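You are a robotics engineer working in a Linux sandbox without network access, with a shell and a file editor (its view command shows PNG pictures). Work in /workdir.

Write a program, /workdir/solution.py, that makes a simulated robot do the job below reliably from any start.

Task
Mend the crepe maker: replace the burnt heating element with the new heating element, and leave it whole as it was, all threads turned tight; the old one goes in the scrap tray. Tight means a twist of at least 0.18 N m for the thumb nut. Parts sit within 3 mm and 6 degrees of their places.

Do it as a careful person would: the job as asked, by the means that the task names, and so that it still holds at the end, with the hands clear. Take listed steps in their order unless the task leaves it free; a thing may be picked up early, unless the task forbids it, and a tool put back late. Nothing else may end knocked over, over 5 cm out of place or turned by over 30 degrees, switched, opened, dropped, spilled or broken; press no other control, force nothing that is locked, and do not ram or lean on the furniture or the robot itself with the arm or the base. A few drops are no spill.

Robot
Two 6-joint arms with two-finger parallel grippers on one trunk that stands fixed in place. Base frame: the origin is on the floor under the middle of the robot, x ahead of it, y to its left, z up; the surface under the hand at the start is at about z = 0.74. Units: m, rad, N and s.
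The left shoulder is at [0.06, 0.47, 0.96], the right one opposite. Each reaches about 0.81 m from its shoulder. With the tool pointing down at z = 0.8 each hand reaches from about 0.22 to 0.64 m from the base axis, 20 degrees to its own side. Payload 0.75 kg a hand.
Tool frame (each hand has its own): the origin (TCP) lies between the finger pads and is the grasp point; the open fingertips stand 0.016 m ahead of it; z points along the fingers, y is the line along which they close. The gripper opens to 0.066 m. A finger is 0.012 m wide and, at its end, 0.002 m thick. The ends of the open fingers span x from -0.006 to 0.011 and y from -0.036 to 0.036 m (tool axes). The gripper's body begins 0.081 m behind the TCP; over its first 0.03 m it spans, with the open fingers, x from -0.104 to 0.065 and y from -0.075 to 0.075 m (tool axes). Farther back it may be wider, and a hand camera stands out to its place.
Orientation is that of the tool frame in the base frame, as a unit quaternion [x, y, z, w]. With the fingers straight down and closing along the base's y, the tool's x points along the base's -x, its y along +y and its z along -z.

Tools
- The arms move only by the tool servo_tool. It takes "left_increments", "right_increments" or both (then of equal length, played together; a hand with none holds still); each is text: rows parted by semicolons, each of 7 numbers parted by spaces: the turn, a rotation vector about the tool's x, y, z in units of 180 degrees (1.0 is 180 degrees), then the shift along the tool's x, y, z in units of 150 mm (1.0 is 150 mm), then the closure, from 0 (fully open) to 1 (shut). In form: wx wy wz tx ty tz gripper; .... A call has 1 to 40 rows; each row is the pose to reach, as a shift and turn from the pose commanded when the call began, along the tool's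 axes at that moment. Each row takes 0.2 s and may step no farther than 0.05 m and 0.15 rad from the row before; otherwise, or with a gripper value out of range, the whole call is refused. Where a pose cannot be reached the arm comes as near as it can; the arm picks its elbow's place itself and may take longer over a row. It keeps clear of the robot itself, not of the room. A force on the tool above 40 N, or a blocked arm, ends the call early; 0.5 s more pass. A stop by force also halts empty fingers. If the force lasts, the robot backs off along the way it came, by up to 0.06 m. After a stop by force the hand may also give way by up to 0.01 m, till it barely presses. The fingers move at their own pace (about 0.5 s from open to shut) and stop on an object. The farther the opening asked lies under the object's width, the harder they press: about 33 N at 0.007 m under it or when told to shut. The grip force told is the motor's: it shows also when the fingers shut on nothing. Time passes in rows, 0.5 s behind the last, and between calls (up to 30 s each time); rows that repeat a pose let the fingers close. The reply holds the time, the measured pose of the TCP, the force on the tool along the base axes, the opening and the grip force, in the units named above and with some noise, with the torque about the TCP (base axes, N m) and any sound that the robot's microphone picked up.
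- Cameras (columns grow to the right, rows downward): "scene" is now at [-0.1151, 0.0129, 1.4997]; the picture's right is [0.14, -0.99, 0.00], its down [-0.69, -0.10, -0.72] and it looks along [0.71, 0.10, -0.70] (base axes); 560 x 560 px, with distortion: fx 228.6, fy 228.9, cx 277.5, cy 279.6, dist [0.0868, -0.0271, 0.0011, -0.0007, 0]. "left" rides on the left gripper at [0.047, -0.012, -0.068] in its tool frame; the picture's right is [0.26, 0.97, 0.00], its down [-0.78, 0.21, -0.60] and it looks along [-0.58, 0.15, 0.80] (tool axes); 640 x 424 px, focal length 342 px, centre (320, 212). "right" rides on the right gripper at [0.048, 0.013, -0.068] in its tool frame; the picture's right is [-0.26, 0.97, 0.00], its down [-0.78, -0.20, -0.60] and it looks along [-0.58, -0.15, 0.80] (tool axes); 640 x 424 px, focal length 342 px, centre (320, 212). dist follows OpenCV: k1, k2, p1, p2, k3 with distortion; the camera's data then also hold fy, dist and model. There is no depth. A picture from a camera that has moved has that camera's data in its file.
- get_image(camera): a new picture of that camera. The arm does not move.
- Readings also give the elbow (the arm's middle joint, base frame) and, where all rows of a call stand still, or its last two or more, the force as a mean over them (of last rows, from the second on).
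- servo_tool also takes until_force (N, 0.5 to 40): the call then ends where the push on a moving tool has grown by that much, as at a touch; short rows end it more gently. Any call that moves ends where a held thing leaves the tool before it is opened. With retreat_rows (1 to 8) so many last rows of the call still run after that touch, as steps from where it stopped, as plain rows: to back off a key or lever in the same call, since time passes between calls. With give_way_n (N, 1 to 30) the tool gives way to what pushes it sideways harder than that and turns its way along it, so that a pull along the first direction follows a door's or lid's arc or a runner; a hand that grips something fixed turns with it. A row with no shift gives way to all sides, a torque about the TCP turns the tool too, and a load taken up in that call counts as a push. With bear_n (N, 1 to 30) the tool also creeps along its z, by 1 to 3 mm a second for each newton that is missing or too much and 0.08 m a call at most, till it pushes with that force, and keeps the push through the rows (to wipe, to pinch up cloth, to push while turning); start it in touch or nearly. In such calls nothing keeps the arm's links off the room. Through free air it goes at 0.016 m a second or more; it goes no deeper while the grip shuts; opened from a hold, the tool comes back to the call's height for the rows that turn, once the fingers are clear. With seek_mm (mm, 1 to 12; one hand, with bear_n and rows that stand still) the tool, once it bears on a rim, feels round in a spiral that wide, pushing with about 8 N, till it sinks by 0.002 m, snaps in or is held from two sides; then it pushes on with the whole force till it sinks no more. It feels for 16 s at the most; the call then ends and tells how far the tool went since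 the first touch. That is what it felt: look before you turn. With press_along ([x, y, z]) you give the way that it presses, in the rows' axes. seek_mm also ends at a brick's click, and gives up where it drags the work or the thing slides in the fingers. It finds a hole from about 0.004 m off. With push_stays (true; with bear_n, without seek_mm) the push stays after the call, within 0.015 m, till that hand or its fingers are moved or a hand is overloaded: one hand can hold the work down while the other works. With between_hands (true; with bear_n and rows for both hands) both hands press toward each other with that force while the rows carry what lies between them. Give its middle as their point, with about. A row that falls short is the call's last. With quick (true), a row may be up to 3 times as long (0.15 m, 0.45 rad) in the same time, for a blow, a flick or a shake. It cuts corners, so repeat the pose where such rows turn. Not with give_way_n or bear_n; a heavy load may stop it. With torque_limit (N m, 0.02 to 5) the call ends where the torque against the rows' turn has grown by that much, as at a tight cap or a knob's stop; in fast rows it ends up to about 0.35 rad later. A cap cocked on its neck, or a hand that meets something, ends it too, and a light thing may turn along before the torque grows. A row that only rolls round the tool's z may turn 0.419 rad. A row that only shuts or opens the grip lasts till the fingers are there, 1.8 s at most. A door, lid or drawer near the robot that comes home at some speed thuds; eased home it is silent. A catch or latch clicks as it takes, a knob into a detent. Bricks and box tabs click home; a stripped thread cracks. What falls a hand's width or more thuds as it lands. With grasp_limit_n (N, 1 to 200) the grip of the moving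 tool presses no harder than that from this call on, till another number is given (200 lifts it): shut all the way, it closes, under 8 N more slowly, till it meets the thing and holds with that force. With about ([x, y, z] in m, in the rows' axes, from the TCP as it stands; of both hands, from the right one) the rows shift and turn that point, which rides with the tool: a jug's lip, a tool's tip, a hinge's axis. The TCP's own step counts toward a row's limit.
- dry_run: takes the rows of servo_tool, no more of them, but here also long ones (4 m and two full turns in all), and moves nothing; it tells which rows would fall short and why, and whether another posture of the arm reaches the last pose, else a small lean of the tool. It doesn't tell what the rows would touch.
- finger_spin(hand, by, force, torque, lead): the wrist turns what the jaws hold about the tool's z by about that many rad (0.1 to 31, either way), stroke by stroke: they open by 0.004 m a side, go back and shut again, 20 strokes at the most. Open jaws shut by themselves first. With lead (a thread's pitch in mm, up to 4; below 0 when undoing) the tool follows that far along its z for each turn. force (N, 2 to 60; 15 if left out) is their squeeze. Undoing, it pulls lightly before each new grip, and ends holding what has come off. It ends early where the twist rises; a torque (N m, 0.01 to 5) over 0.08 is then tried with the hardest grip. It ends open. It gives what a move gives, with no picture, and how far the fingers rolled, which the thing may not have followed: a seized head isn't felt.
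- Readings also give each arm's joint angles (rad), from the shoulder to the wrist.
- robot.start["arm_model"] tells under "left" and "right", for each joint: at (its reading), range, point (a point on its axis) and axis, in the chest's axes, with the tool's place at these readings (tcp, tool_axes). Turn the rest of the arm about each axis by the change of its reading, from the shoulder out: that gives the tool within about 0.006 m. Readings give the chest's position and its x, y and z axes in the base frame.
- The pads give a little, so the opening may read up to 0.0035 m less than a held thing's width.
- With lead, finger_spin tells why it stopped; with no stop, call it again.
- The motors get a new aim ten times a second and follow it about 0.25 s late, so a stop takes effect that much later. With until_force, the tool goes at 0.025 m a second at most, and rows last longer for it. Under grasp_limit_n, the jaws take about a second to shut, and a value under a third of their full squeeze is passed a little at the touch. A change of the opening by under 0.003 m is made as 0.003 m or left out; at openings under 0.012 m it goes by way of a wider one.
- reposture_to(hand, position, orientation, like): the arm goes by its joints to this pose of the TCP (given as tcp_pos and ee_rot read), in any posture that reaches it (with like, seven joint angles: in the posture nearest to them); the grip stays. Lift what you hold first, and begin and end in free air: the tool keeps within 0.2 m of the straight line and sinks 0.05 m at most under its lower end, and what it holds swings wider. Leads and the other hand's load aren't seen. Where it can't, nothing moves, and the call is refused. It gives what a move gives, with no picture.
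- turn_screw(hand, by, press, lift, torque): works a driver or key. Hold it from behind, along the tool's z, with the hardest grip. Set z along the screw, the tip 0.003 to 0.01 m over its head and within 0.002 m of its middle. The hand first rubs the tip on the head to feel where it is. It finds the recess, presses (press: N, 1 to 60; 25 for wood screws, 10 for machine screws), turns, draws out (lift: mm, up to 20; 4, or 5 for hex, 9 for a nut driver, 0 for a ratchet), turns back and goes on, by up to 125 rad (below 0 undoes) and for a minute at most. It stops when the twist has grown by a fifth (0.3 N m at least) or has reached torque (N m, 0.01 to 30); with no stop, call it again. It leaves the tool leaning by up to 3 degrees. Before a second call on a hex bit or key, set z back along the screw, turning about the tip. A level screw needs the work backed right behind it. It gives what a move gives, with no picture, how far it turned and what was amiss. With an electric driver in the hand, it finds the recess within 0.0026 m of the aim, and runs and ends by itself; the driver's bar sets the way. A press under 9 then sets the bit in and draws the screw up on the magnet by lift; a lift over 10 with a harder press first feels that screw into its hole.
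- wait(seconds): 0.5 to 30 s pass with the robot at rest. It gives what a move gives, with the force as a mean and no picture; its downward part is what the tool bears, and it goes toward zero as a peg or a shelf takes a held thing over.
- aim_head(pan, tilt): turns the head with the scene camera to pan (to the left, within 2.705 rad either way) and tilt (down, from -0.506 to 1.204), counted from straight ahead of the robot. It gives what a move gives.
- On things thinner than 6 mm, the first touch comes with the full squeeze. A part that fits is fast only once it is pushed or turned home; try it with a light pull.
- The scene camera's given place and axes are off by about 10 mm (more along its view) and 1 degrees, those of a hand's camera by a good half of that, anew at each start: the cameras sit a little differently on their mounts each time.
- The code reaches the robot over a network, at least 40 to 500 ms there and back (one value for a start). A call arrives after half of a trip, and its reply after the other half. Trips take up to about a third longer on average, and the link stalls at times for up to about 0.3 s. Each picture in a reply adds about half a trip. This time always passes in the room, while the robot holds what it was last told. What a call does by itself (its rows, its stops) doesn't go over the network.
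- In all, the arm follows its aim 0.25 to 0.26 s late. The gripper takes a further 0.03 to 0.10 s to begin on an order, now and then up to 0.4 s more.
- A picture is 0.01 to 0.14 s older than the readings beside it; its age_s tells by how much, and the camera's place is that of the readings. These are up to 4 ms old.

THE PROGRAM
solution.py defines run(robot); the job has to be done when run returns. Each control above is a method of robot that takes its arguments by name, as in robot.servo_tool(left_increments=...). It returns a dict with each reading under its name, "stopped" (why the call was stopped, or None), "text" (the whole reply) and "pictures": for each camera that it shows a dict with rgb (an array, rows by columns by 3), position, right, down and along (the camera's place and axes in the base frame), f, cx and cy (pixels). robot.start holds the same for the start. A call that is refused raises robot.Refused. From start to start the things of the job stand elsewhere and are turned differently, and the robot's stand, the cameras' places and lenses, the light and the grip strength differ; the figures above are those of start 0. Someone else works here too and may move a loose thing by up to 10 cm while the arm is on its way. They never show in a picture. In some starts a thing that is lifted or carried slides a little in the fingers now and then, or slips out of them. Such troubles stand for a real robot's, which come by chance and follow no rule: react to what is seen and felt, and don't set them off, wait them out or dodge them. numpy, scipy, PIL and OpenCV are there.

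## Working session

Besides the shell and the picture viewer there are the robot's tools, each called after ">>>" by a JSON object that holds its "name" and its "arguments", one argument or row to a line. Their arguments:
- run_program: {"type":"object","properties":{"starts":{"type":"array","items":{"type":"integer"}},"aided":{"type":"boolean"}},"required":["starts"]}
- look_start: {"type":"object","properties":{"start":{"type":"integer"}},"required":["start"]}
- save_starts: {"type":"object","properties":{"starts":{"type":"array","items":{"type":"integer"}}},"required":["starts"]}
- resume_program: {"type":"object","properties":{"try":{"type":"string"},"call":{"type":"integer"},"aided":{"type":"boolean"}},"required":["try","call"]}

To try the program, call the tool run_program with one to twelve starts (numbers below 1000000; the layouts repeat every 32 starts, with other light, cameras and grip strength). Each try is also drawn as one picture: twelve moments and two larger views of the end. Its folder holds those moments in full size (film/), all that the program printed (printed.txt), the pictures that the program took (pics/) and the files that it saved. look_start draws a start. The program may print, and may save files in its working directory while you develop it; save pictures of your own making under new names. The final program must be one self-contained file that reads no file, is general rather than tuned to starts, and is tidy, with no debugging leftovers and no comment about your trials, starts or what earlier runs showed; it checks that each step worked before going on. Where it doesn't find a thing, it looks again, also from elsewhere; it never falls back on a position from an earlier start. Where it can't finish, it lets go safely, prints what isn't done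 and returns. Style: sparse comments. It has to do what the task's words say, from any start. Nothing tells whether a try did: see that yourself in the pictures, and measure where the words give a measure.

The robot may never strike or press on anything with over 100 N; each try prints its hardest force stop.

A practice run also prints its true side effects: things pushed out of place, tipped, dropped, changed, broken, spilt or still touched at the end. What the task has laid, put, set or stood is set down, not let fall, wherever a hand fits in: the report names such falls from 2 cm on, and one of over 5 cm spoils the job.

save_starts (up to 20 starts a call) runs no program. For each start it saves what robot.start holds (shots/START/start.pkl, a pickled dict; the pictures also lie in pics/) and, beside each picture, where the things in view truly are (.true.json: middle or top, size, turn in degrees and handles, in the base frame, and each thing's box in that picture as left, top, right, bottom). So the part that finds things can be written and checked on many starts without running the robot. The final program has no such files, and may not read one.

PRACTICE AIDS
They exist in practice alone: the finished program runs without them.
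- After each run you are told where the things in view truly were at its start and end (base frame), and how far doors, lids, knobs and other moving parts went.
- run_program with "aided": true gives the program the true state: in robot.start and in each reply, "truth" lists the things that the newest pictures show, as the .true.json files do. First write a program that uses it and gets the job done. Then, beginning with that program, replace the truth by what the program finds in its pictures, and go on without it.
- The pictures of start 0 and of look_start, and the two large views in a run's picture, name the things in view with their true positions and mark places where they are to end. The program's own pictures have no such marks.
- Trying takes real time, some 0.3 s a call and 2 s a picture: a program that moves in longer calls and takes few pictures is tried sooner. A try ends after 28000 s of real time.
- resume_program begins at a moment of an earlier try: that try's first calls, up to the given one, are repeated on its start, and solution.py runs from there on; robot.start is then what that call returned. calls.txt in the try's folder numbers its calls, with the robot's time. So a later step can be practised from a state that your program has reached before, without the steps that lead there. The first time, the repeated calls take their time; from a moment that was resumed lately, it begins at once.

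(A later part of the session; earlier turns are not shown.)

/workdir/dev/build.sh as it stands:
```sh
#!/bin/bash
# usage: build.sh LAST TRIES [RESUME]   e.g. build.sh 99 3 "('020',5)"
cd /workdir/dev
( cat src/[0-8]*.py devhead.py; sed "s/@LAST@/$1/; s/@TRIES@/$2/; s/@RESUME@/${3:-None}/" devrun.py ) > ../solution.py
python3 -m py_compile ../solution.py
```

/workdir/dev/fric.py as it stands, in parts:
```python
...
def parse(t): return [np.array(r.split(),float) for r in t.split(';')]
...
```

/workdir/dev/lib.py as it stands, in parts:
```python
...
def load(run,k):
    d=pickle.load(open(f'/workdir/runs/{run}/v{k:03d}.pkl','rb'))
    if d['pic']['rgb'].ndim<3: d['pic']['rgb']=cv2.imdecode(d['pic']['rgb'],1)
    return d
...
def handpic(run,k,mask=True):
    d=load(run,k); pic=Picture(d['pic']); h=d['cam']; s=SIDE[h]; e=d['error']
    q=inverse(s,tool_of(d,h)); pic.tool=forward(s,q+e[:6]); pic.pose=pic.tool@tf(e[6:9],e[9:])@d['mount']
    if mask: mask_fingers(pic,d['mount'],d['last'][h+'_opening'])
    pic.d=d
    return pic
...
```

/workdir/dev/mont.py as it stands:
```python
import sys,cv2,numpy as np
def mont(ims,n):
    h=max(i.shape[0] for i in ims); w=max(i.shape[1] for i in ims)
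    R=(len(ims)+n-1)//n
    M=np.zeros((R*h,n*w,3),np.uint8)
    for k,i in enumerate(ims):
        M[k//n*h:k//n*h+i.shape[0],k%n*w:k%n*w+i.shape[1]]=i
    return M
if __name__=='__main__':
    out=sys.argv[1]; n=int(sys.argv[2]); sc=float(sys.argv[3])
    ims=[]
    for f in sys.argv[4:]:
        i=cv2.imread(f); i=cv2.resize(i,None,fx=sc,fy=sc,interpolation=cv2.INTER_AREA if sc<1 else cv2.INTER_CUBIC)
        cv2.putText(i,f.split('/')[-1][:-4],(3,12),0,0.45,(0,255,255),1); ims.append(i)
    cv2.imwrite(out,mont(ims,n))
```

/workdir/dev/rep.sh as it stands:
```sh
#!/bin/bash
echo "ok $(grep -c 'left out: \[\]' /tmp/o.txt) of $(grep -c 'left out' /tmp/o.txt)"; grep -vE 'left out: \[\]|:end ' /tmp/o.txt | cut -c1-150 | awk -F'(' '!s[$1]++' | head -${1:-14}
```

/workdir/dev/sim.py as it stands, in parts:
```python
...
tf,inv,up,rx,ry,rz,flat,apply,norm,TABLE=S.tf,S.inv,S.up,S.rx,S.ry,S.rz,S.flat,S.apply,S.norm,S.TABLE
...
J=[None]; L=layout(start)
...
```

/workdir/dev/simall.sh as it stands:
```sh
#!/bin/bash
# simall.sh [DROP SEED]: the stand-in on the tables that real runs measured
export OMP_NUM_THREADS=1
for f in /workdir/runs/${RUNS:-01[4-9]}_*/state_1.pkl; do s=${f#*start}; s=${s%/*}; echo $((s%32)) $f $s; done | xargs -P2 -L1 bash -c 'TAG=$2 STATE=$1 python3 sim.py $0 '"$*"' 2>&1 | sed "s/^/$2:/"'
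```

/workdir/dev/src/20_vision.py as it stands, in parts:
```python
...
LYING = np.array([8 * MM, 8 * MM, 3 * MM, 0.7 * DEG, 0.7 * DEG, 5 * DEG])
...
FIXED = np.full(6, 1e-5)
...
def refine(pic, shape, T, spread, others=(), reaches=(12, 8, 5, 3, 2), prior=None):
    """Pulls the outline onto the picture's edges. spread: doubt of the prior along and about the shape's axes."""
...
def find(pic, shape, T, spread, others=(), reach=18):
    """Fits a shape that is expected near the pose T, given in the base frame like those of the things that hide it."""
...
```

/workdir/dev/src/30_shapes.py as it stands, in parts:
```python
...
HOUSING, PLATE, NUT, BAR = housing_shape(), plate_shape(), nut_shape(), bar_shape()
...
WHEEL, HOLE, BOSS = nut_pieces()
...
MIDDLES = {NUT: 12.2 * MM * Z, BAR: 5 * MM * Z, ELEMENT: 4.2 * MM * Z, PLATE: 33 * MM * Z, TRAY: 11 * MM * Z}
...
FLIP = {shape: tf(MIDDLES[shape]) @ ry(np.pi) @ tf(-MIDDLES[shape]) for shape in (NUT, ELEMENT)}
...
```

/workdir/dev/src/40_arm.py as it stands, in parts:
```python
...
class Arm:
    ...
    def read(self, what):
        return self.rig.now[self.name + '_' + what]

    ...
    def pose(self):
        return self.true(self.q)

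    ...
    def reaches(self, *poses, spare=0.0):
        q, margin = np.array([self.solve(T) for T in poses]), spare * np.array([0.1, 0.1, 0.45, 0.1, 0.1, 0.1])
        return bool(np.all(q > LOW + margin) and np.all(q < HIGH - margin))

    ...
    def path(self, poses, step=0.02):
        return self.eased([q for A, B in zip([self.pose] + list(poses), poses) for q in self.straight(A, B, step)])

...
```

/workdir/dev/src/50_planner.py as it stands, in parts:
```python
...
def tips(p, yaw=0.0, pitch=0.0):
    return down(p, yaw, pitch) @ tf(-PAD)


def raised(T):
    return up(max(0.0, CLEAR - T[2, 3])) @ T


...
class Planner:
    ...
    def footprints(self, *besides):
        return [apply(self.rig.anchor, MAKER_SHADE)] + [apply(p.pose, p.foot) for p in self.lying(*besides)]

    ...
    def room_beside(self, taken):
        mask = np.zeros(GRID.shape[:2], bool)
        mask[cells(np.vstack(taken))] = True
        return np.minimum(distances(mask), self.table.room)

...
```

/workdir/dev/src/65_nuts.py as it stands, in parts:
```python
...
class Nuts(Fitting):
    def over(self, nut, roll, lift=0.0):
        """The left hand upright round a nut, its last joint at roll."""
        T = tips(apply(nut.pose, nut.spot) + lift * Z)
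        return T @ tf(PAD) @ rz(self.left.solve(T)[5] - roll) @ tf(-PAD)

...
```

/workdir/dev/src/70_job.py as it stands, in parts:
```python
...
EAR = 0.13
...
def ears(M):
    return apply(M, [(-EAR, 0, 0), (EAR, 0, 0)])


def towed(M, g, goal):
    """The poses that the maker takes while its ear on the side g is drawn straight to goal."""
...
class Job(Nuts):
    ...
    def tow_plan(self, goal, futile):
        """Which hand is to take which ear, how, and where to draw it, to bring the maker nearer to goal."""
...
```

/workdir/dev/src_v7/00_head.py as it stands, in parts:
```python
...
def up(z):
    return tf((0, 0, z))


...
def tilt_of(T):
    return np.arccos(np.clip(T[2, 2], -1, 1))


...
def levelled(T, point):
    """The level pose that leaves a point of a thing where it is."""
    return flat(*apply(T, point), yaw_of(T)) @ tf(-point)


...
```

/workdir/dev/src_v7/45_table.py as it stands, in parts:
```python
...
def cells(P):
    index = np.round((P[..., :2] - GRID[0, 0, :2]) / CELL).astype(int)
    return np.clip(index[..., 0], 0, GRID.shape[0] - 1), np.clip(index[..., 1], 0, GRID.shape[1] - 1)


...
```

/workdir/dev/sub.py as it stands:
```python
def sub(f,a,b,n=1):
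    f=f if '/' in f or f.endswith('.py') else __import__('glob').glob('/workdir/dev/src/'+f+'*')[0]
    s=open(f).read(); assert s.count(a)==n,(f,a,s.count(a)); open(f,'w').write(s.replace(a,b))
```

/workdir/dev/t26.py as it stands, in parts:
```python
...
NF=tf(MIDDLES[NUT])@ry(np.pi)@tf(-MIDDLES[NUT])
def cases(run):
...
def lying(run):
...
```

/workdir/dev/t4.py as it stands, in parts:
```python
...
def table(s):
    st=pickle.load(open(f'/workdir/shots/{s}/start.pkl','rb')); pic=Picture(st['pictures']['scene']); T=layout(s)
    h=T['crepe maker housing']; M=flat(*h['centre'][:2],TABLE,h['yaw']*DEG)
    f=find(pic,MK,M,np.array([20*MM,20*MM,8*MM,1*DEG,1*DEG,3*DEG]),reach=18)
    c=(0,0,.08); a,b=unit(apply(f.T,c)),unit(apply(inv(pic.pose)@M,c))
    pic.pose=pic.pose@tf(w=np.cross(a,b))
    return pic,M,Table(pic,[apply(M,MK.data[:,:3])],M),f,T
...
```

```bash
cd /workdir/dev; cat lib.py | head -60; cat > t28.py <<'EOF'
from t26 import *
import sys
def one(c):
    run,k,P,tag=c
    if load(run,k)['cam']=='scene' or 0.3<tilt_of(P)<2.8: return None
    pic=handpic(run,k)
    if P[2,2]<0: P=P@NF
    out=[]
    for S in (levelled(P,MIDDLES[NUT]),up(-0.0063)@levelled(P,MIDDLES[NUT])@NF):
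        a=find(pic,NUT,S,LYING*(1,1,4,2,2,2),(),40)
        if a.share<0.6: out.append(None); continue
        T=a.T; cosine=(pic.pose@T)[2,2]
        u=refine(pic,WHEEL,T if cosine>0 else T@FLIP[NUT],LYING,reaches=(5,3,2)).T
        h,b=(refine(pic,sh,X_,FIXED,reaches=(2,)).share for sh,X_ in ((HOLE,u),(BOSS,u@FLIP[NUT])))
        out.append((round(a.share,2),round(h,2),round(b,2)))
    return run,k,tag,out
if __name__=='__main__':
    cv2.setNumThreads(1)
    runs=[os.path.basename(d) for d in sorted(glob.glob('/workdir/runs/01[5-9]_*'))]
    C=[c for r in runs for c in cases(r)]+[c for r in runs if r>'017' for c in lying(r)]
    with mp.Pool(2) as p: r=[x for x in p.map(one,C,1) if x]
    key=lambda x:max([o[2]-o[1] for o in x[3] if o]+[-9])
    r.sort(key=lambda x:-key(x))
    for x in r[:32]: print(x)
    print(len(r))
EOF
OMP_NUM_THREADS=1 python3 t28.py
```

```text
import glob, pickle, json, sys, os, time
sys.path.insert(0,'/workdir/dev')
from mont import mont
for _f in sorted(glob.glob('/workdir/dev/src/*.py')): exec(compile(open(_f).read(),_f,'exec'))
np.set_printoptions(precision=4, suppress=True, linewidth=200)
def load(run,k):
    d=pickle.load(open(f'/workdir/runs/{run}/v{k:03d}.pkl','rb'))
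    if d['pic']['rgb'].ndim<3: d['pic']['rgb']=cv2.imdecode(d['pic']['rgb'],1)
    return d
log=say=lambda *a:None
def mmdeg(T): return np.round(twist(T) * [1e3, 1e3, 1e3, 1 / DEG, 1 / DEG, 1 / DEG], 1)
def draw(pic,items,sc=1.5,label='',crop=None):
    im=(255*(pic.rgb[...,::-1]/255.)**0.7).astype(np.uint8)
    im=cv2.resize(im,None,fx=sc,fy=sc,interpolation=cv2.INTER_CUBIC)
    for it in items:
        shape,T,col=it[:3]
        uv=outline(pic,shape,T,it[3] if len(it)>3 else ())[2]
        for u in uv: cv2.circle(im,tuple(np.round(((u+.5)*sc-.5)*16).astype(int)),10,col,-1,cv2.LINE_AA,4)
    if crop is not None: im=im[int(crop[1]*sc):int(crop[3]*sc),int(crop[0]*sc):int(crop[2]*sc)].copy()
    cv2.putText(im,label,(3,14),0,0.5,(0,255,255),1)
    return im
def tool_of(d,h): return tf(d['last'][h+'_tcp_pos'],Rotation.from_quat(d['last'][h+'_ee_rot']).as_rotvec())
def handpic(run,k,mask=True):
    d=load(run,k); pic=Picture(d['pic']); h=d['cam']; s=SIDE[h]; e=d['error']
    q=inverse(s,tool_of(d,h)); pic.tool=forward(s,q+e[:6]); pic.pose=pic.tool@tf(e[6:9],e[9:])@d['mount']
    if mask: mask_fingers(pic,d['mount'],d['last'][h+'_opening'])
    pic.d=d
    return pic
def npics(run): return len(glob.glob(f'/workdir/runs/{run}/v*.pkl'))
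def state(run,n): return pickle.load(open(f'/workdir/runs/{run}/state_{n}.pkl','rb'))
def moves(run):
    out=[]
    with open(f'/workdir/runs/{run}/moves.pkl','rb') as f:
        try:
            while True: out.append(pickle.load(f))
        except EOFError: return out
def plot(series,title='',size=(460,300)):
    im=np.full((size[1],size[0],3),255,np.uint8); al=np.vstack([np.c_[x,y] for x,y in series]); lo,hi=np.nanmin(al,0),np.nanmax(al,0)+1e-9
    P=lambda x,y:(int(10+(x-lo[0])/(hi[0]-lo[0])*(size[0]-20)),int(size[1]-10-(y-lo[1])/(hi[1]-lo[1])*(size[1]-30)))
    cv2.line(im,P(lo[0],0),P(hi[0],0),(200,200,200));cv2.line(im,P(0,lo[1]),P(0,hi[1]),(200,200,200))
    for (x,y),c in zip(series,((200,0,0),(0,0,220),(0,150,0),(0,150,200))):
        for a,b in zip(x,y):
            if np.isfinite(a+b): cv2.circle(im,P(a,b),2,c,-1)
    cv2.putText(im,'%s x %.3g..%.3g y %.3g..%.3g'%(title,lo[0],hi[0],lo[1],hi[1]),(3,14),0,.45,(0,0,0)); return im
('019_start163', 159, 'retake', [(0.9, 0.24, 0.87), (0.9, 0.24, 0.88)])
('016_start68', 71, 'second', [(0.71, 0.15, 0.7), (0.71, 0.31, 0.88)])
('016_start68', 76, 'second', [(0.91, 0.38, 0.83), (0.93, 0.31, 0.86)])
('019_start163', 45, 'take', [(0.89, 0.27, 0.7), (0.84, 0.27, 0.77)])
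('016_start68', 75, 'first', [(0.95, 0.44, 0.88), (0.88, 0.56, 0.88)])
('019_start166', 173, 'second', [(0.89, 0.46, 0.72), (0.87, 0.38, 0.79)])
('016_start68', 72, 'take', [(0.94, 0.44, 0.53), (0.93, 0.44, 0.78)])
('016_start68', 77, 'take', [(0.9, 0.21, 0.45), (0.81, 0.26, 0.57)])
('019_start166', 174, 'take', [(0.9, 0.33, 0.47), (0.82, 0.33, 0.61)])
('019_start166', 172, 'first', [(0.95, 0.56, 0.84), (0.89, 0.56, 0.84)])
('019_start163', 48, 'put', [(0.9, 0.31, 0.55), (0.86, 0.31, 0.57)])
('019_start163', 43, 'first', [(0.92, 0.7, 0.95), (0.94, 0.7, 0.95)])
('019_start163', 44, 'second', [(0.97, 0.6, 0.84), (0.87, 0.6, 0.81)])
('016_start68', 70, 'first', [(0.97, 0.57, 0.57), (0.77, 0.5, 0.57)])
('017_start78', 68, 'put', [(0.98, 1.0, 0.58), (0.83, 1.0, 0.59)])
('017_start82', 100, 'retake', [(0.97, 1.0, 0.55), (0.76, 1.0, 0.57)])
('016_start68', 100, 'second', [(0.95, 1.0, 0.49), (0.78, 1.0, 0.56)])
('018_start118', 43, 'put', [(0.97, 1.0, 0.51), (0.8, 1.0, 0.5)])
('018_start114', 51, 'take', [(0.97, 1.0, 0.49), (0.8, 1.0, 0.44)])
('017_start78', 35, 'put', [(0.93, 1.0, 0.47), (0.78, 1.0, 0.47)])
('019_start163', 81, 'put', [(0.93, 1.0, 0.47), (0.77, 1.0, 0.47)])
('017_start74', 50, 'put', [(0.96, 1.0, 0.41), (0.78, 1.0, 0.45)])
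('019_start163', 116, 'retake', [(0.93, 1.0, 0.37), (0.72, 1.0, 0.44)])
('019_start168', 68, 'put', [(0.94, 1.0, 0.32), (0.74, 0.95, 0.38)])
('017_start78', 165, 'retake', [(0.99, 1.0, 0.43), (0.8, 1.0, 0.41)])
('017_start74', 189, 'retake', [(0.99, 1.0, 0.41), (0.79, 1.0, 0.42)])
('017_start75', 179, 'retake', [(0.99, 1.0, 0.36), (0.74, 1.0, 0.42)])
('017_start78', 149, 'retake', [(0.96, 1.0, 0.41), (0.76, 1.0, 0.42)])
('018_start112', 48, 'put', [(0.9, 1.0, 0.42), (0.73, 1.0, 0.4)])
('018_start129', 156, 'retake', [(1.0, 1.0, 0.41), (0.79, 1.0, 0.42)])
('017_start83', 140, 'retake', [(0.97, 1.0, 0.38), (0.76, 1.0, 0.41)])
('018_start123', 35, 'put', [(0.94, 1.0, 0.41), (0.77, 1.0, 0.39)])
244
```

```bash
cd /workdir/dev; cat > /tmp/e.py <<'EOF'
from sub import sub
sub('55', '''    if boss > hole - 0.2:
        return T if cosine < 0 else upright @ FLIP[NUT]
    return T if cosine > 0 else upright
''', '''    if cosine > 0:
        return upright @ FLIP[NUT] if boss > max(hole - 0.2, 0.4) else T
    return upright if hole > max(boss + 0.3, 0.75) else T
''')
EOF
python3 - < /tmp/e.py && ./build.sh 99 6 && RUNS='01[6789]' ./simall.sh > /tmp/o.txt; ./rep.sh 30
```

```text
ok 40 of 40
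68:4 !! put the plate back: the plate is not down in its seat (call 320)
82:18 !! put the plate back: the plate is not down in its seat (call 322)
114:18 !! put the plate back: the plate is not down in its seat (call 326)
127:31 !! put the plate back: the plate is not down in its seat (call 329)
177:17 !! slide the maker back: the maker is not back where it stood (call 461)
```

```bash
cd /workdir/dev; grep -h "^\*\* tow\|^slide\|!!" /tmp/sim_start177/log.txt | cut -c1-150; for s in 163 173 180 169; do echo $s; grep -h "^\*\* tow\|^slide\|!!" /tmp/sim_start$s/log.txt | cut -c1-150; done; grep "left out" /tmp/o.txt | awk '{print $1,$5,$7}' | tr '\n' ';'
```

```text
slide [517.8 127.6 740.   -0.   -0.  -50.4] [445. 235. 740.  -0.  -0. -97.]
** tow left -1 180 [ 0.  1. -4.] [0, 0, 0] 0.0355
slide [513.2 244.6 740.    0.    0.  -66.2] [445. 235. 740.  -0.  -0. -97.]
** tow left 1 163 [ 0. -1. -3.] [0, 0, 0] 0.0355
slide [428.9 231.2 740.   -0.   -0.  -90.3] [445. 235. 740.  -0.  -0. -97.]
slide [428.9 231.2 740.   -0.   -0.  -90.3] [517.8 127.6 740.   -0.   -0.  -50.4]
** tow left -1 180 [-1. -1. -8.] [0, 0, 0] 0.0355
slide [432.1  97.8 740.   -0.   -0.  -91.9] [517.8 127.6 740.   -0.   -0.  -50.4]
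** tow left 1 146 [  3.   2. -11.] [0, 0, 0] 0.0355
slide [507.1 119.3 740.    0.    0.  -69.9] [517.8 127.6 740.   -0.   -0.  -50.4]
** tow left -1 180 [ 2. -1. -3.] [0, 0, 0] 0.0355
slide [489.  111.6 740.    0.    0.  -64.3] [517.8 127.6 740.   -0.   -0.  -50.4]
** !! slide the maker back: the maker is not back where it stood (call 461)
slide [489.  111.6 740.    0.    0.  -64.3] [517.8 127.6 740.   -0.   -0.  -50.4]
** !! slide the maker back: the maker is not back where it stood (call 462)
slide [489.  111.6 740.    0.    0.  -64.3] [517.8 127.6 740.   -0.   -0.  -50.4]
** !! slide the maker back: the maker is not back where it stood (call 463)
slide [489.  111.6 740.    0.    0.  -64.3] [517.8 127.6 740.   -0.   -0.  -50.4]
** !! slide the maker back: the maker is not back where it stood (call 464)
slide [489.  111.6 740.    0.    0.  -64.3] [517.8 127.6 740.   -0.   -0.  -50.4]
** !! slide the maker back: the maker is not back where it stood (call 465)
slide [489.  111.6 740.    0.    0.  -64.3] [517.8 127.6 740.   -0.   -0.  -50.4]
** !! slide the maker back: the maker is not back where it stood (call 466)
163
slide [472.8  77.7 739.9   0.   -0.  -86. ] [400. 235. 740.  -0.  -0. -97.]
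** tow right 1 151 [ -3.   3. -12.] [0, 0, 0] 0.0355
slide [ 421.3  238.4  740.    -0.    -0.  -104.6] [400. 235. 740.  -0.  -0. -97.]
slide [ 421.3  238.4  740.    -0.    -0.  -104.6] [472.8  77.7 739.9   0.   -0.  -86. ]
** tow right 1 146 [ 3. -3. -5.] [0, 0, 0] 0.0355
slide [472.3  91.4 740.    0.    0.  -86.9] [472.8  77.7 739.9   0.   -0.  -86. ]
173
slide [431.1  59.7 740.   -0.   -0.  -71.7] [385. 190. 740.  -0.  -0. -97.]
** tow right 1 163 [ -3.   3. -15.] [0, 0, 0] 0.0355
slide [358.  194.  740.    0.    0.  -84.1] [385. 190. 740.  -0.  -0. -97.]
slide [358.  194.  740.    0.    0.  -84.1] [431.1  59.7 740.   -0.   -0.  -71.7]
** tow right 1 163 [ 4. -3. -4.] [0, 0, 0] 0.0355
slide [428.   68.1 740.    0.    0.  -72.4] [431.1  59.7 740.   -0.   -0.  -71.7]
180
slide [420.3 129.7 740.    0.   -0.  -95.5] [385. 235. 740.  -0.  -0. -97.]
** tow left 1 174 [-1. -1.  2.] [0, 0, 0] 0.0355
slide [ 404.4  231.4  740.    -0.    -0.  -105.4] [385. 235. 740.  -0.  -0. -97.]
slide [ 404.4  231.4  740.    -0.    -0.  -105.4] [420.3 129.7 740.    0.   -0.  -95.5]
** tow left 1 174 [  2.   0. -14.] [0, 0, 0] 0.0355
slide [419.7 126.6 740.   -0.   -0.  -95.9] [420.3 129.7 740.    0.   -0.  -95.5]
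169
slide [ 500.7   76.4  740.     0.    -0.  -101.3] [400. 235. 740.  -0.  -0. -97.]
** tow left -1 180 [ 0. -2.  2.] [0, 0, 0] 0.0355
slide [433.3 237.6 740.    0.    0.  -82. ] [400. 235. 740.  -0.  -0. -97.]
** tow left 1 180 [ 1. -0. -3.] [0, 0, 0] 0.0355
slide [391.7 235.9 740.   -0.   -0.  -93.8] [400. 235. 740.  -0.  -0. -97.]
slide [391.7 235.9 740.   -0.   -0.  -93.8] [ 500.7   76.4  740.     0.    -0.  -101.3]
** tow left -1 180 [  1.   1. -13.] [0, 0, 0] 0.0355
slide [ 454.7   93.3  740.    -0.    -0.  -123.1] [ 500.7   76.4  740.     0.    -0.  -101.3]
** tow right 1 169 [ 3. -3. -8.] [0, 0, 0] 0.0355
slide [ 511.9   79.7  740.    -0.    -0.  -106.7] [ 500.7   76.4  740.     0.    -0.  -101.3]
65:1 731 [431];68:4 809 [527];69:5 690 [426];70:6 728 [437];101:5 685 [418];74:10 782 [461];75:11 755 [455];78:14 731 [433];82:18 770 [469];83:19 727 [430];85:21 793 [476];86:22 734 [438];89:25 690 [410];91:27 724 [435];95:31 715 [434];97:1 723 [425];108:12 711 [433];103:7 726 [439];112:16 726 [445];114:18 780 [473];118:22 730 [440];121:25 692 [414];123:27 722 [431];124:28 724 [434];125:29 680 [410];127:31 780 [492];129:1 728 [437];130:2 699 [416];160:0 719 [433];163:3 736 [426];164:4 683 [416];166:6 725 [435];168:8 719 [435];169:9 767 [460];175:15 759 [459];173:13 728 [432];180:20 729 [427];177:17 766 [466];183:23 684 [407];184:24 760 [458];
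```

```bash
cd /workdir/dev; cat > /tmp/post.py <<'EOF'
j=J[0]; M=j.rig.anchor; goal=j.home
from numpy import pi
print(S.ears(M),S.ears(goal),j.table.low,j.table.high)
room=j.room_beside(j.footprints()[1:]); least=min(room[S.cells(apply(P,S.MAKER_FOOT))].min() for P in (M,goal))
misses=dict(zip((-1,1),S.ears(goal)-S.ears(M)))
for share in (1,.7,.4):
  for g in (1,-1):
    end=apply(M,(g*S.EAR,0,0))+share*misses[g]; way=S.towed(M,g,end); foot=np.array([apply(P,S.MAKER_FOOT) for P in way])
    print(share,g,norm(share*misses[g]),room[S.cells(foot)].min(),least,j.table.over(foot,.05).all())
    for arm in j.arms:
      for sh in (0.012,0):
        print('  ',arm.name,sh,[int(all(arm.reaches(P@G,S.raised(P@G),spare=.7) for P in (M,way[-1]))) for G in [S.tips((g*S.EAR+sh*arm.side*p,0,.106),pi*(arm.side<0),p)@up(.007) for p in np.arange(0,.85,.1)]])
EOF
POST=/tmp/post.py TAG=177 STATE=/workdir/runs/019_start177/state_1.pkl python3 sim.py 17 2>&1 | tail -42
```

```text
17 !! slide the maker back: the maker is not back where it stood (call 461)
17 !! slide the maker back: the maker is not back where it stood (call 462)
17 !! slide the maker back: the maker is not back where it stood (call 463)
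17 !! slide the maker back: the maker is not back where it stood (call 464)
17 !! slide the maker back: the maker is not back where it stood (call 465)
17 !! slide the maker back: the maker is not back where it stood (call 466)
17 left out: [] 766 s [466] [165] 0 drops cpu 8
[[ 0.4327  0.2287  0.74  ]
 [ 0.5454 -0.0056  0.74  ]] [[0.4349 0.2278 0.74  ]
 [0.6006 0.0275 0.74  ]] [ 0.305 -0.695] [1.095 0.695]
1 1 0.06435445841959025 0.089999996 0.095 True
   left 0.012 [0, 0, 0, 0, 0, 0, 0, 1, 1]
   left 0 [0, 0, 0, 0, 0, 0, 0, 1, 1]
   right 0.012 [0, 0, 0, 0, 0, 0, 0, 0, 0]
   right 0 [0, 0, 0, 0, 0, 0, 0, 0, 0]
1 -1 0.0024221199293698965 0.12298448 0.095 True
   left 0.012 [1, 1, 1, 1, 1, 1, 1, 1, 1]
   left 0 [1, 1, 1, 1, 1, 1, 1, 1, 1]
   right 0.012 [0, 0, 0, 0, 0, 0, 0, 0, 0]
   right 0 [0, 0, 0, 0, 0, 0, 0, 0, 0]
0.7 1 0.04504812089371318 0.10795349 0.095 True
   left 0.012 [0, 0, 0, 0, 0, 0, 0, 1, 1]
   left 0 [0, 0, 0, 0, 0, 0, 1, 1, 1]
   right 0.012 [0, 0, 0, 0, 0, 0, 0, 0, 0]
   right 0 [0, 0, 0, 0, 0, 0, 0, 0, 0]
0.7 -1 0.0016954839505589278 0.12298448 0.095 True
   left 0.012 [1, 1, 1, 1, 1, 1, 1, 1, 1]
   left 0 [1, 1, 1, 1, 1, 1, 1, 1, 1]
   right 0.012 [0, 0, 0, 0, 0, 0, 0, 0, 0]
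   right 0 [0, 0, 0, 0, 0, 0, 0, 0, 0]
0.4 1 0.025741783367836103 0.12298448 0.095 True
   left 0.012 [0, 0, 0, 0, 0, 0, 0, 1, 1]
   left 0 [0, 0, 0, 0, 0, 0, 1, 1, 1]
   right 0.012 [0, 0, 0, 0, 0, 0, 0, 0, 0]
   right 0 [0, 0, 0, 0, 0, 0, 0, 0, 0]
0.4 -1 0.0009688479717479587 0.12298448 0.095 True
   left 0.012 [1, 1, 1, 1, 1, 1, 1, 1, 1]
   left 0 [1, 1, 1, 1, 1, 1, 1, 1, 1]
   right 0.012 [0, 0, 0, 0, 0, 0, 0, 0, 0]
   right 0 [0, 0, 0, 0, 0, 0, 0, 0, 0]
```

```bash
cd /workdir/dev; cat > /tmp/e.py <<'EOF'
from sub import sub
sub('70', '''grip = tips((g * EAR + 0.012 * arm.side * pitch, 0, 0.106), np.pi''', '''grip = tips((g * (EAR - 0.012 * pitch * (g != arm.side)), 0, 0.106), np.pi''')
sub('70', '''    def tow_plan(self, goal, futile):''', '''    def tow_plan(self, goal, futile, spare):''')
sub('70', '''raised(P @ grip), spare=0.7) for P in (M, way[-1])):''', '''raised(P @ grip), spare=spare) for P in (M, way[-1])):''')
sub('70', '''            plan, before = self.tow_plan(goal, futile), ears(self.rig.anchor)
''', '''            plan, before = self.tow_plan(goal, futile, 0.7) or self.tow_plan(goal, futile, 0.35), ears(self.rig.anchor)
''')
EOF
python3 - < /tmp/e.py && ./build.sh 99 6 && RUNS='01[6789]' ./simall.sh 0.06 1 > /tmp/o.txt; ./rep.sh 30; grep -c drops /tmp/o.txt; awk '/left out/{s+=$(NF-3)} END{print s}' /tmp/o.txt
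```

```text
ok 40 of 40
82:18 !! put the plate back: the plate is not down in its seat (call 331)
114:18 !! put the plate back: the plate is not down in its seat (call 329)
40
45
```

```bash
cd /workdir/dev; cat > final.sh <<'EOF'
#!/bin/bash
# final.sh [OUT]: the tidy program, without the development log
cd /workdir/dev; out=${1:-../solution.py}
cat src/*.py | grep -vE '^\s*(log|say)\(' > $out
python3 -m py_compile $out && grep -nE '\b(log|say|extra|mmdeg)\(' $out
EOF
chmod +x final.sh; ./final.sh /tmp/final.py; wc /tmp/final.py; python3 -m pyflakes /tmp/final.py 2>&1 | head; awk 'length>125{n++} length>120{m++} END{print n,m}' /tmp/final.py; awk 'length>128{print FILENAME": "FNR": "length}' /tmp/final.py | wc -l; head -c 1500 /workdir/runs/019_start160/calls.txt; ls /workdir/runs/019_start160 | grep -v '^v[0-9]\|state_'; cat /workdir/runs/019_start160/printed.txt
```

```text
982:        r, g, b = cv2.split(np.log(cv2.GaussianBlur(pic.sample(uv, pic.rgb).astype(np.float32), (0, 0), 0.7) + 3))
  2340  13967 108905 /tmp/final.py
python3.13: No module named pyflakes
19 27
11
1 4.1 s servo_tool
2 5.2 s servo_tool
3 5.6 s get_image
4 7.5 s servo_tool
5 7.9 s get_image
6 9.5 s servo_tool
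7 10.6 s servo_tool
8 11.0 s get_image
9 12.8 s servo_tool
10 13.3 s get_image
11 14.8 s servo_tool
12 19.0 s servo_tool
13 19.4 s get_image
14 26.9 s servo_tool
15 27.2 s get_image
16 31.9 s servo_tool
17 32.4 s get_image
18 38.0 s servo_tool
19 38.4 s get_image
20 44.1 s servo_tool
21 44.5 s get_image
22 46.8 s servo_tool
23 47.9 s servo_tool
24 49.0 s servo_tool
25 50.8 s servo_tool
26 54.1 s servo_tool
27 55.6 s servo_tool
28 56.9 s servo_tool
29 58.2 s servo_tool
30 60.1 s servo_tool
31 63.9 s servo_tool
32 64.2 s get_image
33 72.3 s servo_tool
34 72.7 s get_image
35 82.4 s servo_tool
36 82.8 s get_image
37 87.1 s servo_tool
38 87.5 s get_image
39 92.7 s servo_tool
40 93.2 s get_image
41 103.7 s servo_tool
42 104.1 s get_image
43 113.7 s servo_tool
44 114.1 s get_image
45 116.9 s servo_tool
46 118.0 s servo_tool
47 119.2 s servo_tool
48 120.5 s servo_tool
49 122.0 s servo_tool
50 122.5 s get_image
51 129.9 s servo_tool
52 130.3 s get_image
53 132.6 s servo_tool
54 133.9 s servo_tool
55 135.6 s servo_tool
56 135.9 s get_image
57 145.6 s servo_tool
58 147.2 s servo_tool
59 156.4 s servo_tool
60 158.6 s servo_tool
61 159.0 s get_image
62 161.2 s servo_tool
63 161.6 s get_image
64 164.1 s servo_tool
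65 165.2 s servo_tool
66 167.0 s servo_tool
67 168.5 s servo_tool
68 169.1 s get_image
69 178.2 s servo_tool
70 178.6 s get_image
71 180.7 s servo_tool
72 182.0 s servocalls.txt
film
film.png
log.txt
moves.pkl
pics
printed.txt
solution.py
end 572 1297.6 5129
```

```bash
cd /workdir/dev; cat > unused.py <<'EOF'
import ast,sys,re,collections
src=open(sys.argv[1]).read(); t=ast.parse(src)
loads=collections.Counter()
for n in ast.walk(t):
    if isinstance(n,ast.Name) and isinstance(n.ctx,ast.Load): loads[n.id]+=1
    if isinstance(n,ast.Attribute) and isinstance(n.ctx,ast.Load): loads[n.attr]+=1
for n in ast.walk(t):
    if isinstance(n,(ast.FunctionDef,ast.ClassDef)) and not loads[n.name] and n.name not in('__init__','run'): print('unused def',n.name)
    if isinstance(n,ast.Name) and isinstance(n.ctx,ast.Store) and not loads[n.id] and n.id!='_': print('unused name',n.id,n.lineno)
    if isinstance(n,ast.Attribute) and isinstance(n.ctx,ast.Store) and not loads[n.attr]: print('unused attr',n.attr,n.lineno)
    if isinstance(n,(ast.Import,ast.ImportFrom)):
        for a in n.names:
            if not loads[a.asname or a.name]: print('unused import',a.name)
    if isinstance(n,ast.FunctionDef):
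        used={m.id for m in ast.walk(n) if isinstance(m,ast.Name) and isinstance(m.ctx,ast.Load)}
        for m in ast.walk(n):
            if isinstance(m,ast.Name) and isinstance(m.ctx,ast.Store) and m.id not in used and m.id!='_': print('unused local',n.name,m.id)
        for a in n.args.args:
            if a.arg not in used: print('unused arg',n.name,a.arg)
EOF
python3 unused.py /tmp/final.py; awk 'length>120{print FNR": "length": "$0}' /tmp/final.py | cut -c1-175 | head -130
```

```text
unused import least_squares
unused local swing uv
unused local scan uv
unused local spin rows
unused local spin P
unused local score rows
unused local score P
unused arg find_tray self
unused arg lose self
unused local on_its_back z
unused arg on_its_back self
unused arg attach self
unused local take_up y
unused arg carry self
unused arg release self
unused local turn_over attitude
262: 121:         self.pose = tf(raw['position'], Rotation.from_matrix(np.c_[raw['right'], raw['down'], raw['along']]).as_rotvec())
1062: 123:     """A part: the room it needs on the table, its seat in the maker, the spot where it is held and its size there (mm)."""
1064: 123:     def __init__(self, name, shape, foot, seat=(0, 0, 0), spot=(0, 0, 0), size=(0, 0, 0), alike=1, pitches=(), weight=0.0):
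1113: 125:         self.nuts = [Part(name + ' thumb nut', NUT, hoops(14, 32), (x, 0, z), (0, 0, 10), (27, 27, 18), 12, (0.3, 0.6, -0.3))
1174: 124:         return next((Q for Q in poses if self.can(arm, Q @ grip, spare, things, opening_for(part.span(grip), spare))), None)
1177: 124:         return [G for G in (part.grips if grips is None else grips) if self.holdable(arm, part, P, G, spare, M) is not None]
1229: 128:             places = self.free_places(part.foot, beside, yaws, taken, 0.01 + 0.006 * spare, -0.03 * spare * (part.shape is NUT))
1270: 130:     hole, boss = (refine(pic, shape, S, FIXED, reaches=(2,)).share for shape, S in ((HOLE, upright), (BOSS, upright @ FLIP[NUT])))
1436: 128:         fits = [self.match(pic, part, P if core is shape else spin(pic, shape, core, P), LYING * (1, 1, 4, 2, 2, 2), 18, things)
1443: 128:             gaps = [shape.cloud(P)[:, 2].min() - TABLE] + [other.distance(shape.cloud(inv(T) @ P)).min() for other, T in things]
1610: 129:         shifts = sorted(((x, y, 0.004) for x in (0, -0.012, 0.012) for y in (0, -0.012, 0.012)), key=lambda s: norm(np.array(s)))
1611: 131:         return [self.tray.pose @ tf(shift) @ rz(yaw) @ tf((0, 0.006, 0)) for shift in shifts for yaw in np.arange(24) * np.pi / 12]
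1618: 134:         places = list(self.free_places(part.foot, near, yaws, self.footprints(part), 0.01 + 0.01 * spare, 0.02 * (spare < 0.5), 0.25))
1689: 133:         places = list(self.free_places(part.foot, goal[:2, 3], np.arange(12) * np.pi / 6, self.footprints(part), gap, overhang, 0.9))
1697: 122:         slants = [tf((0, 0.0004 * angle, 0)) @ tf(RIM) @ rx(-angle * DEG) @ tf(-RIM) for angle in (70, 58, 45, 30, 15, 0)]
1698: 130:         way = [tips(apply(S, SWIVEL), -np.pi / 2, -pitch * DEG) @ up(0.006) for S, pitch in zip(slants, (70, 70, 64, 52, 40, 28))]
1700: 130:             for P in self.open_places(part, part.park, 0.02, -0.02) if self.can(arm, pose @ grip, spare, things, opening) else ():
1719: 127:                 opening, held, rest = opening_for(part.span(grip)), part.grounded(attitude), part.grounded(part.rest(attitude))
1722: 128:                     if self.can(arm, P @ held @ grip, spare + 0.2, things, opening) and self.handy(part, P @ rest, spare + 0.3):
1787: 132:         path = np.vstack([np.c_[np.cos(16 * t), np.sin(16 * t), 0 * t, np.sin(11 * t) / 0.09] * (radius * t)[:, None], np.zeros(4)])
1852: 131:             part.fitted = np.hypot(x, y) < 0.005 and abs(z) < (0.017 if part.shape is NUT else 0.003) and tilt_of(part.pose) < 0.15
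2023: 127:                 grip = tips((g * (EAR - 0.012 * pitch * (g != arm.side)), 0, 0.106), np.pi * (arm.side < 0), pitch) @ up(0.007)
2024: 126:                 if (arm, g) not in futile and all(arm.reaches(P @ grip, raised(P @ grip), spare=spare) for P in (M, way[-1])):
2048: 123:         if not (self.face(arm, apply(self.rig.anchor, (0.06 * g, 0, 0.1)), 0.27) and self.see(arm, moved=True).maker_seen):
2070: 133:             self.slide(bench, lambda: norm(ears(bench) - ears(self.rig.anchor)).max() < 0.06 and self.workable(self.rig.anchor, 0.8))
2106: 126:         options = {arm: [self.handle_grip(arm, plate.pose, other_end, spare=s) for s in (1.0, 0.6, 0.2)] for arm in self.arms}
2285: 136:                 free = self.free_places(part.foot, P[:2, 3], np.arange(6) * np.pi / 3, self.footprints() + [apply(P, part.foot)], 0.015)
```

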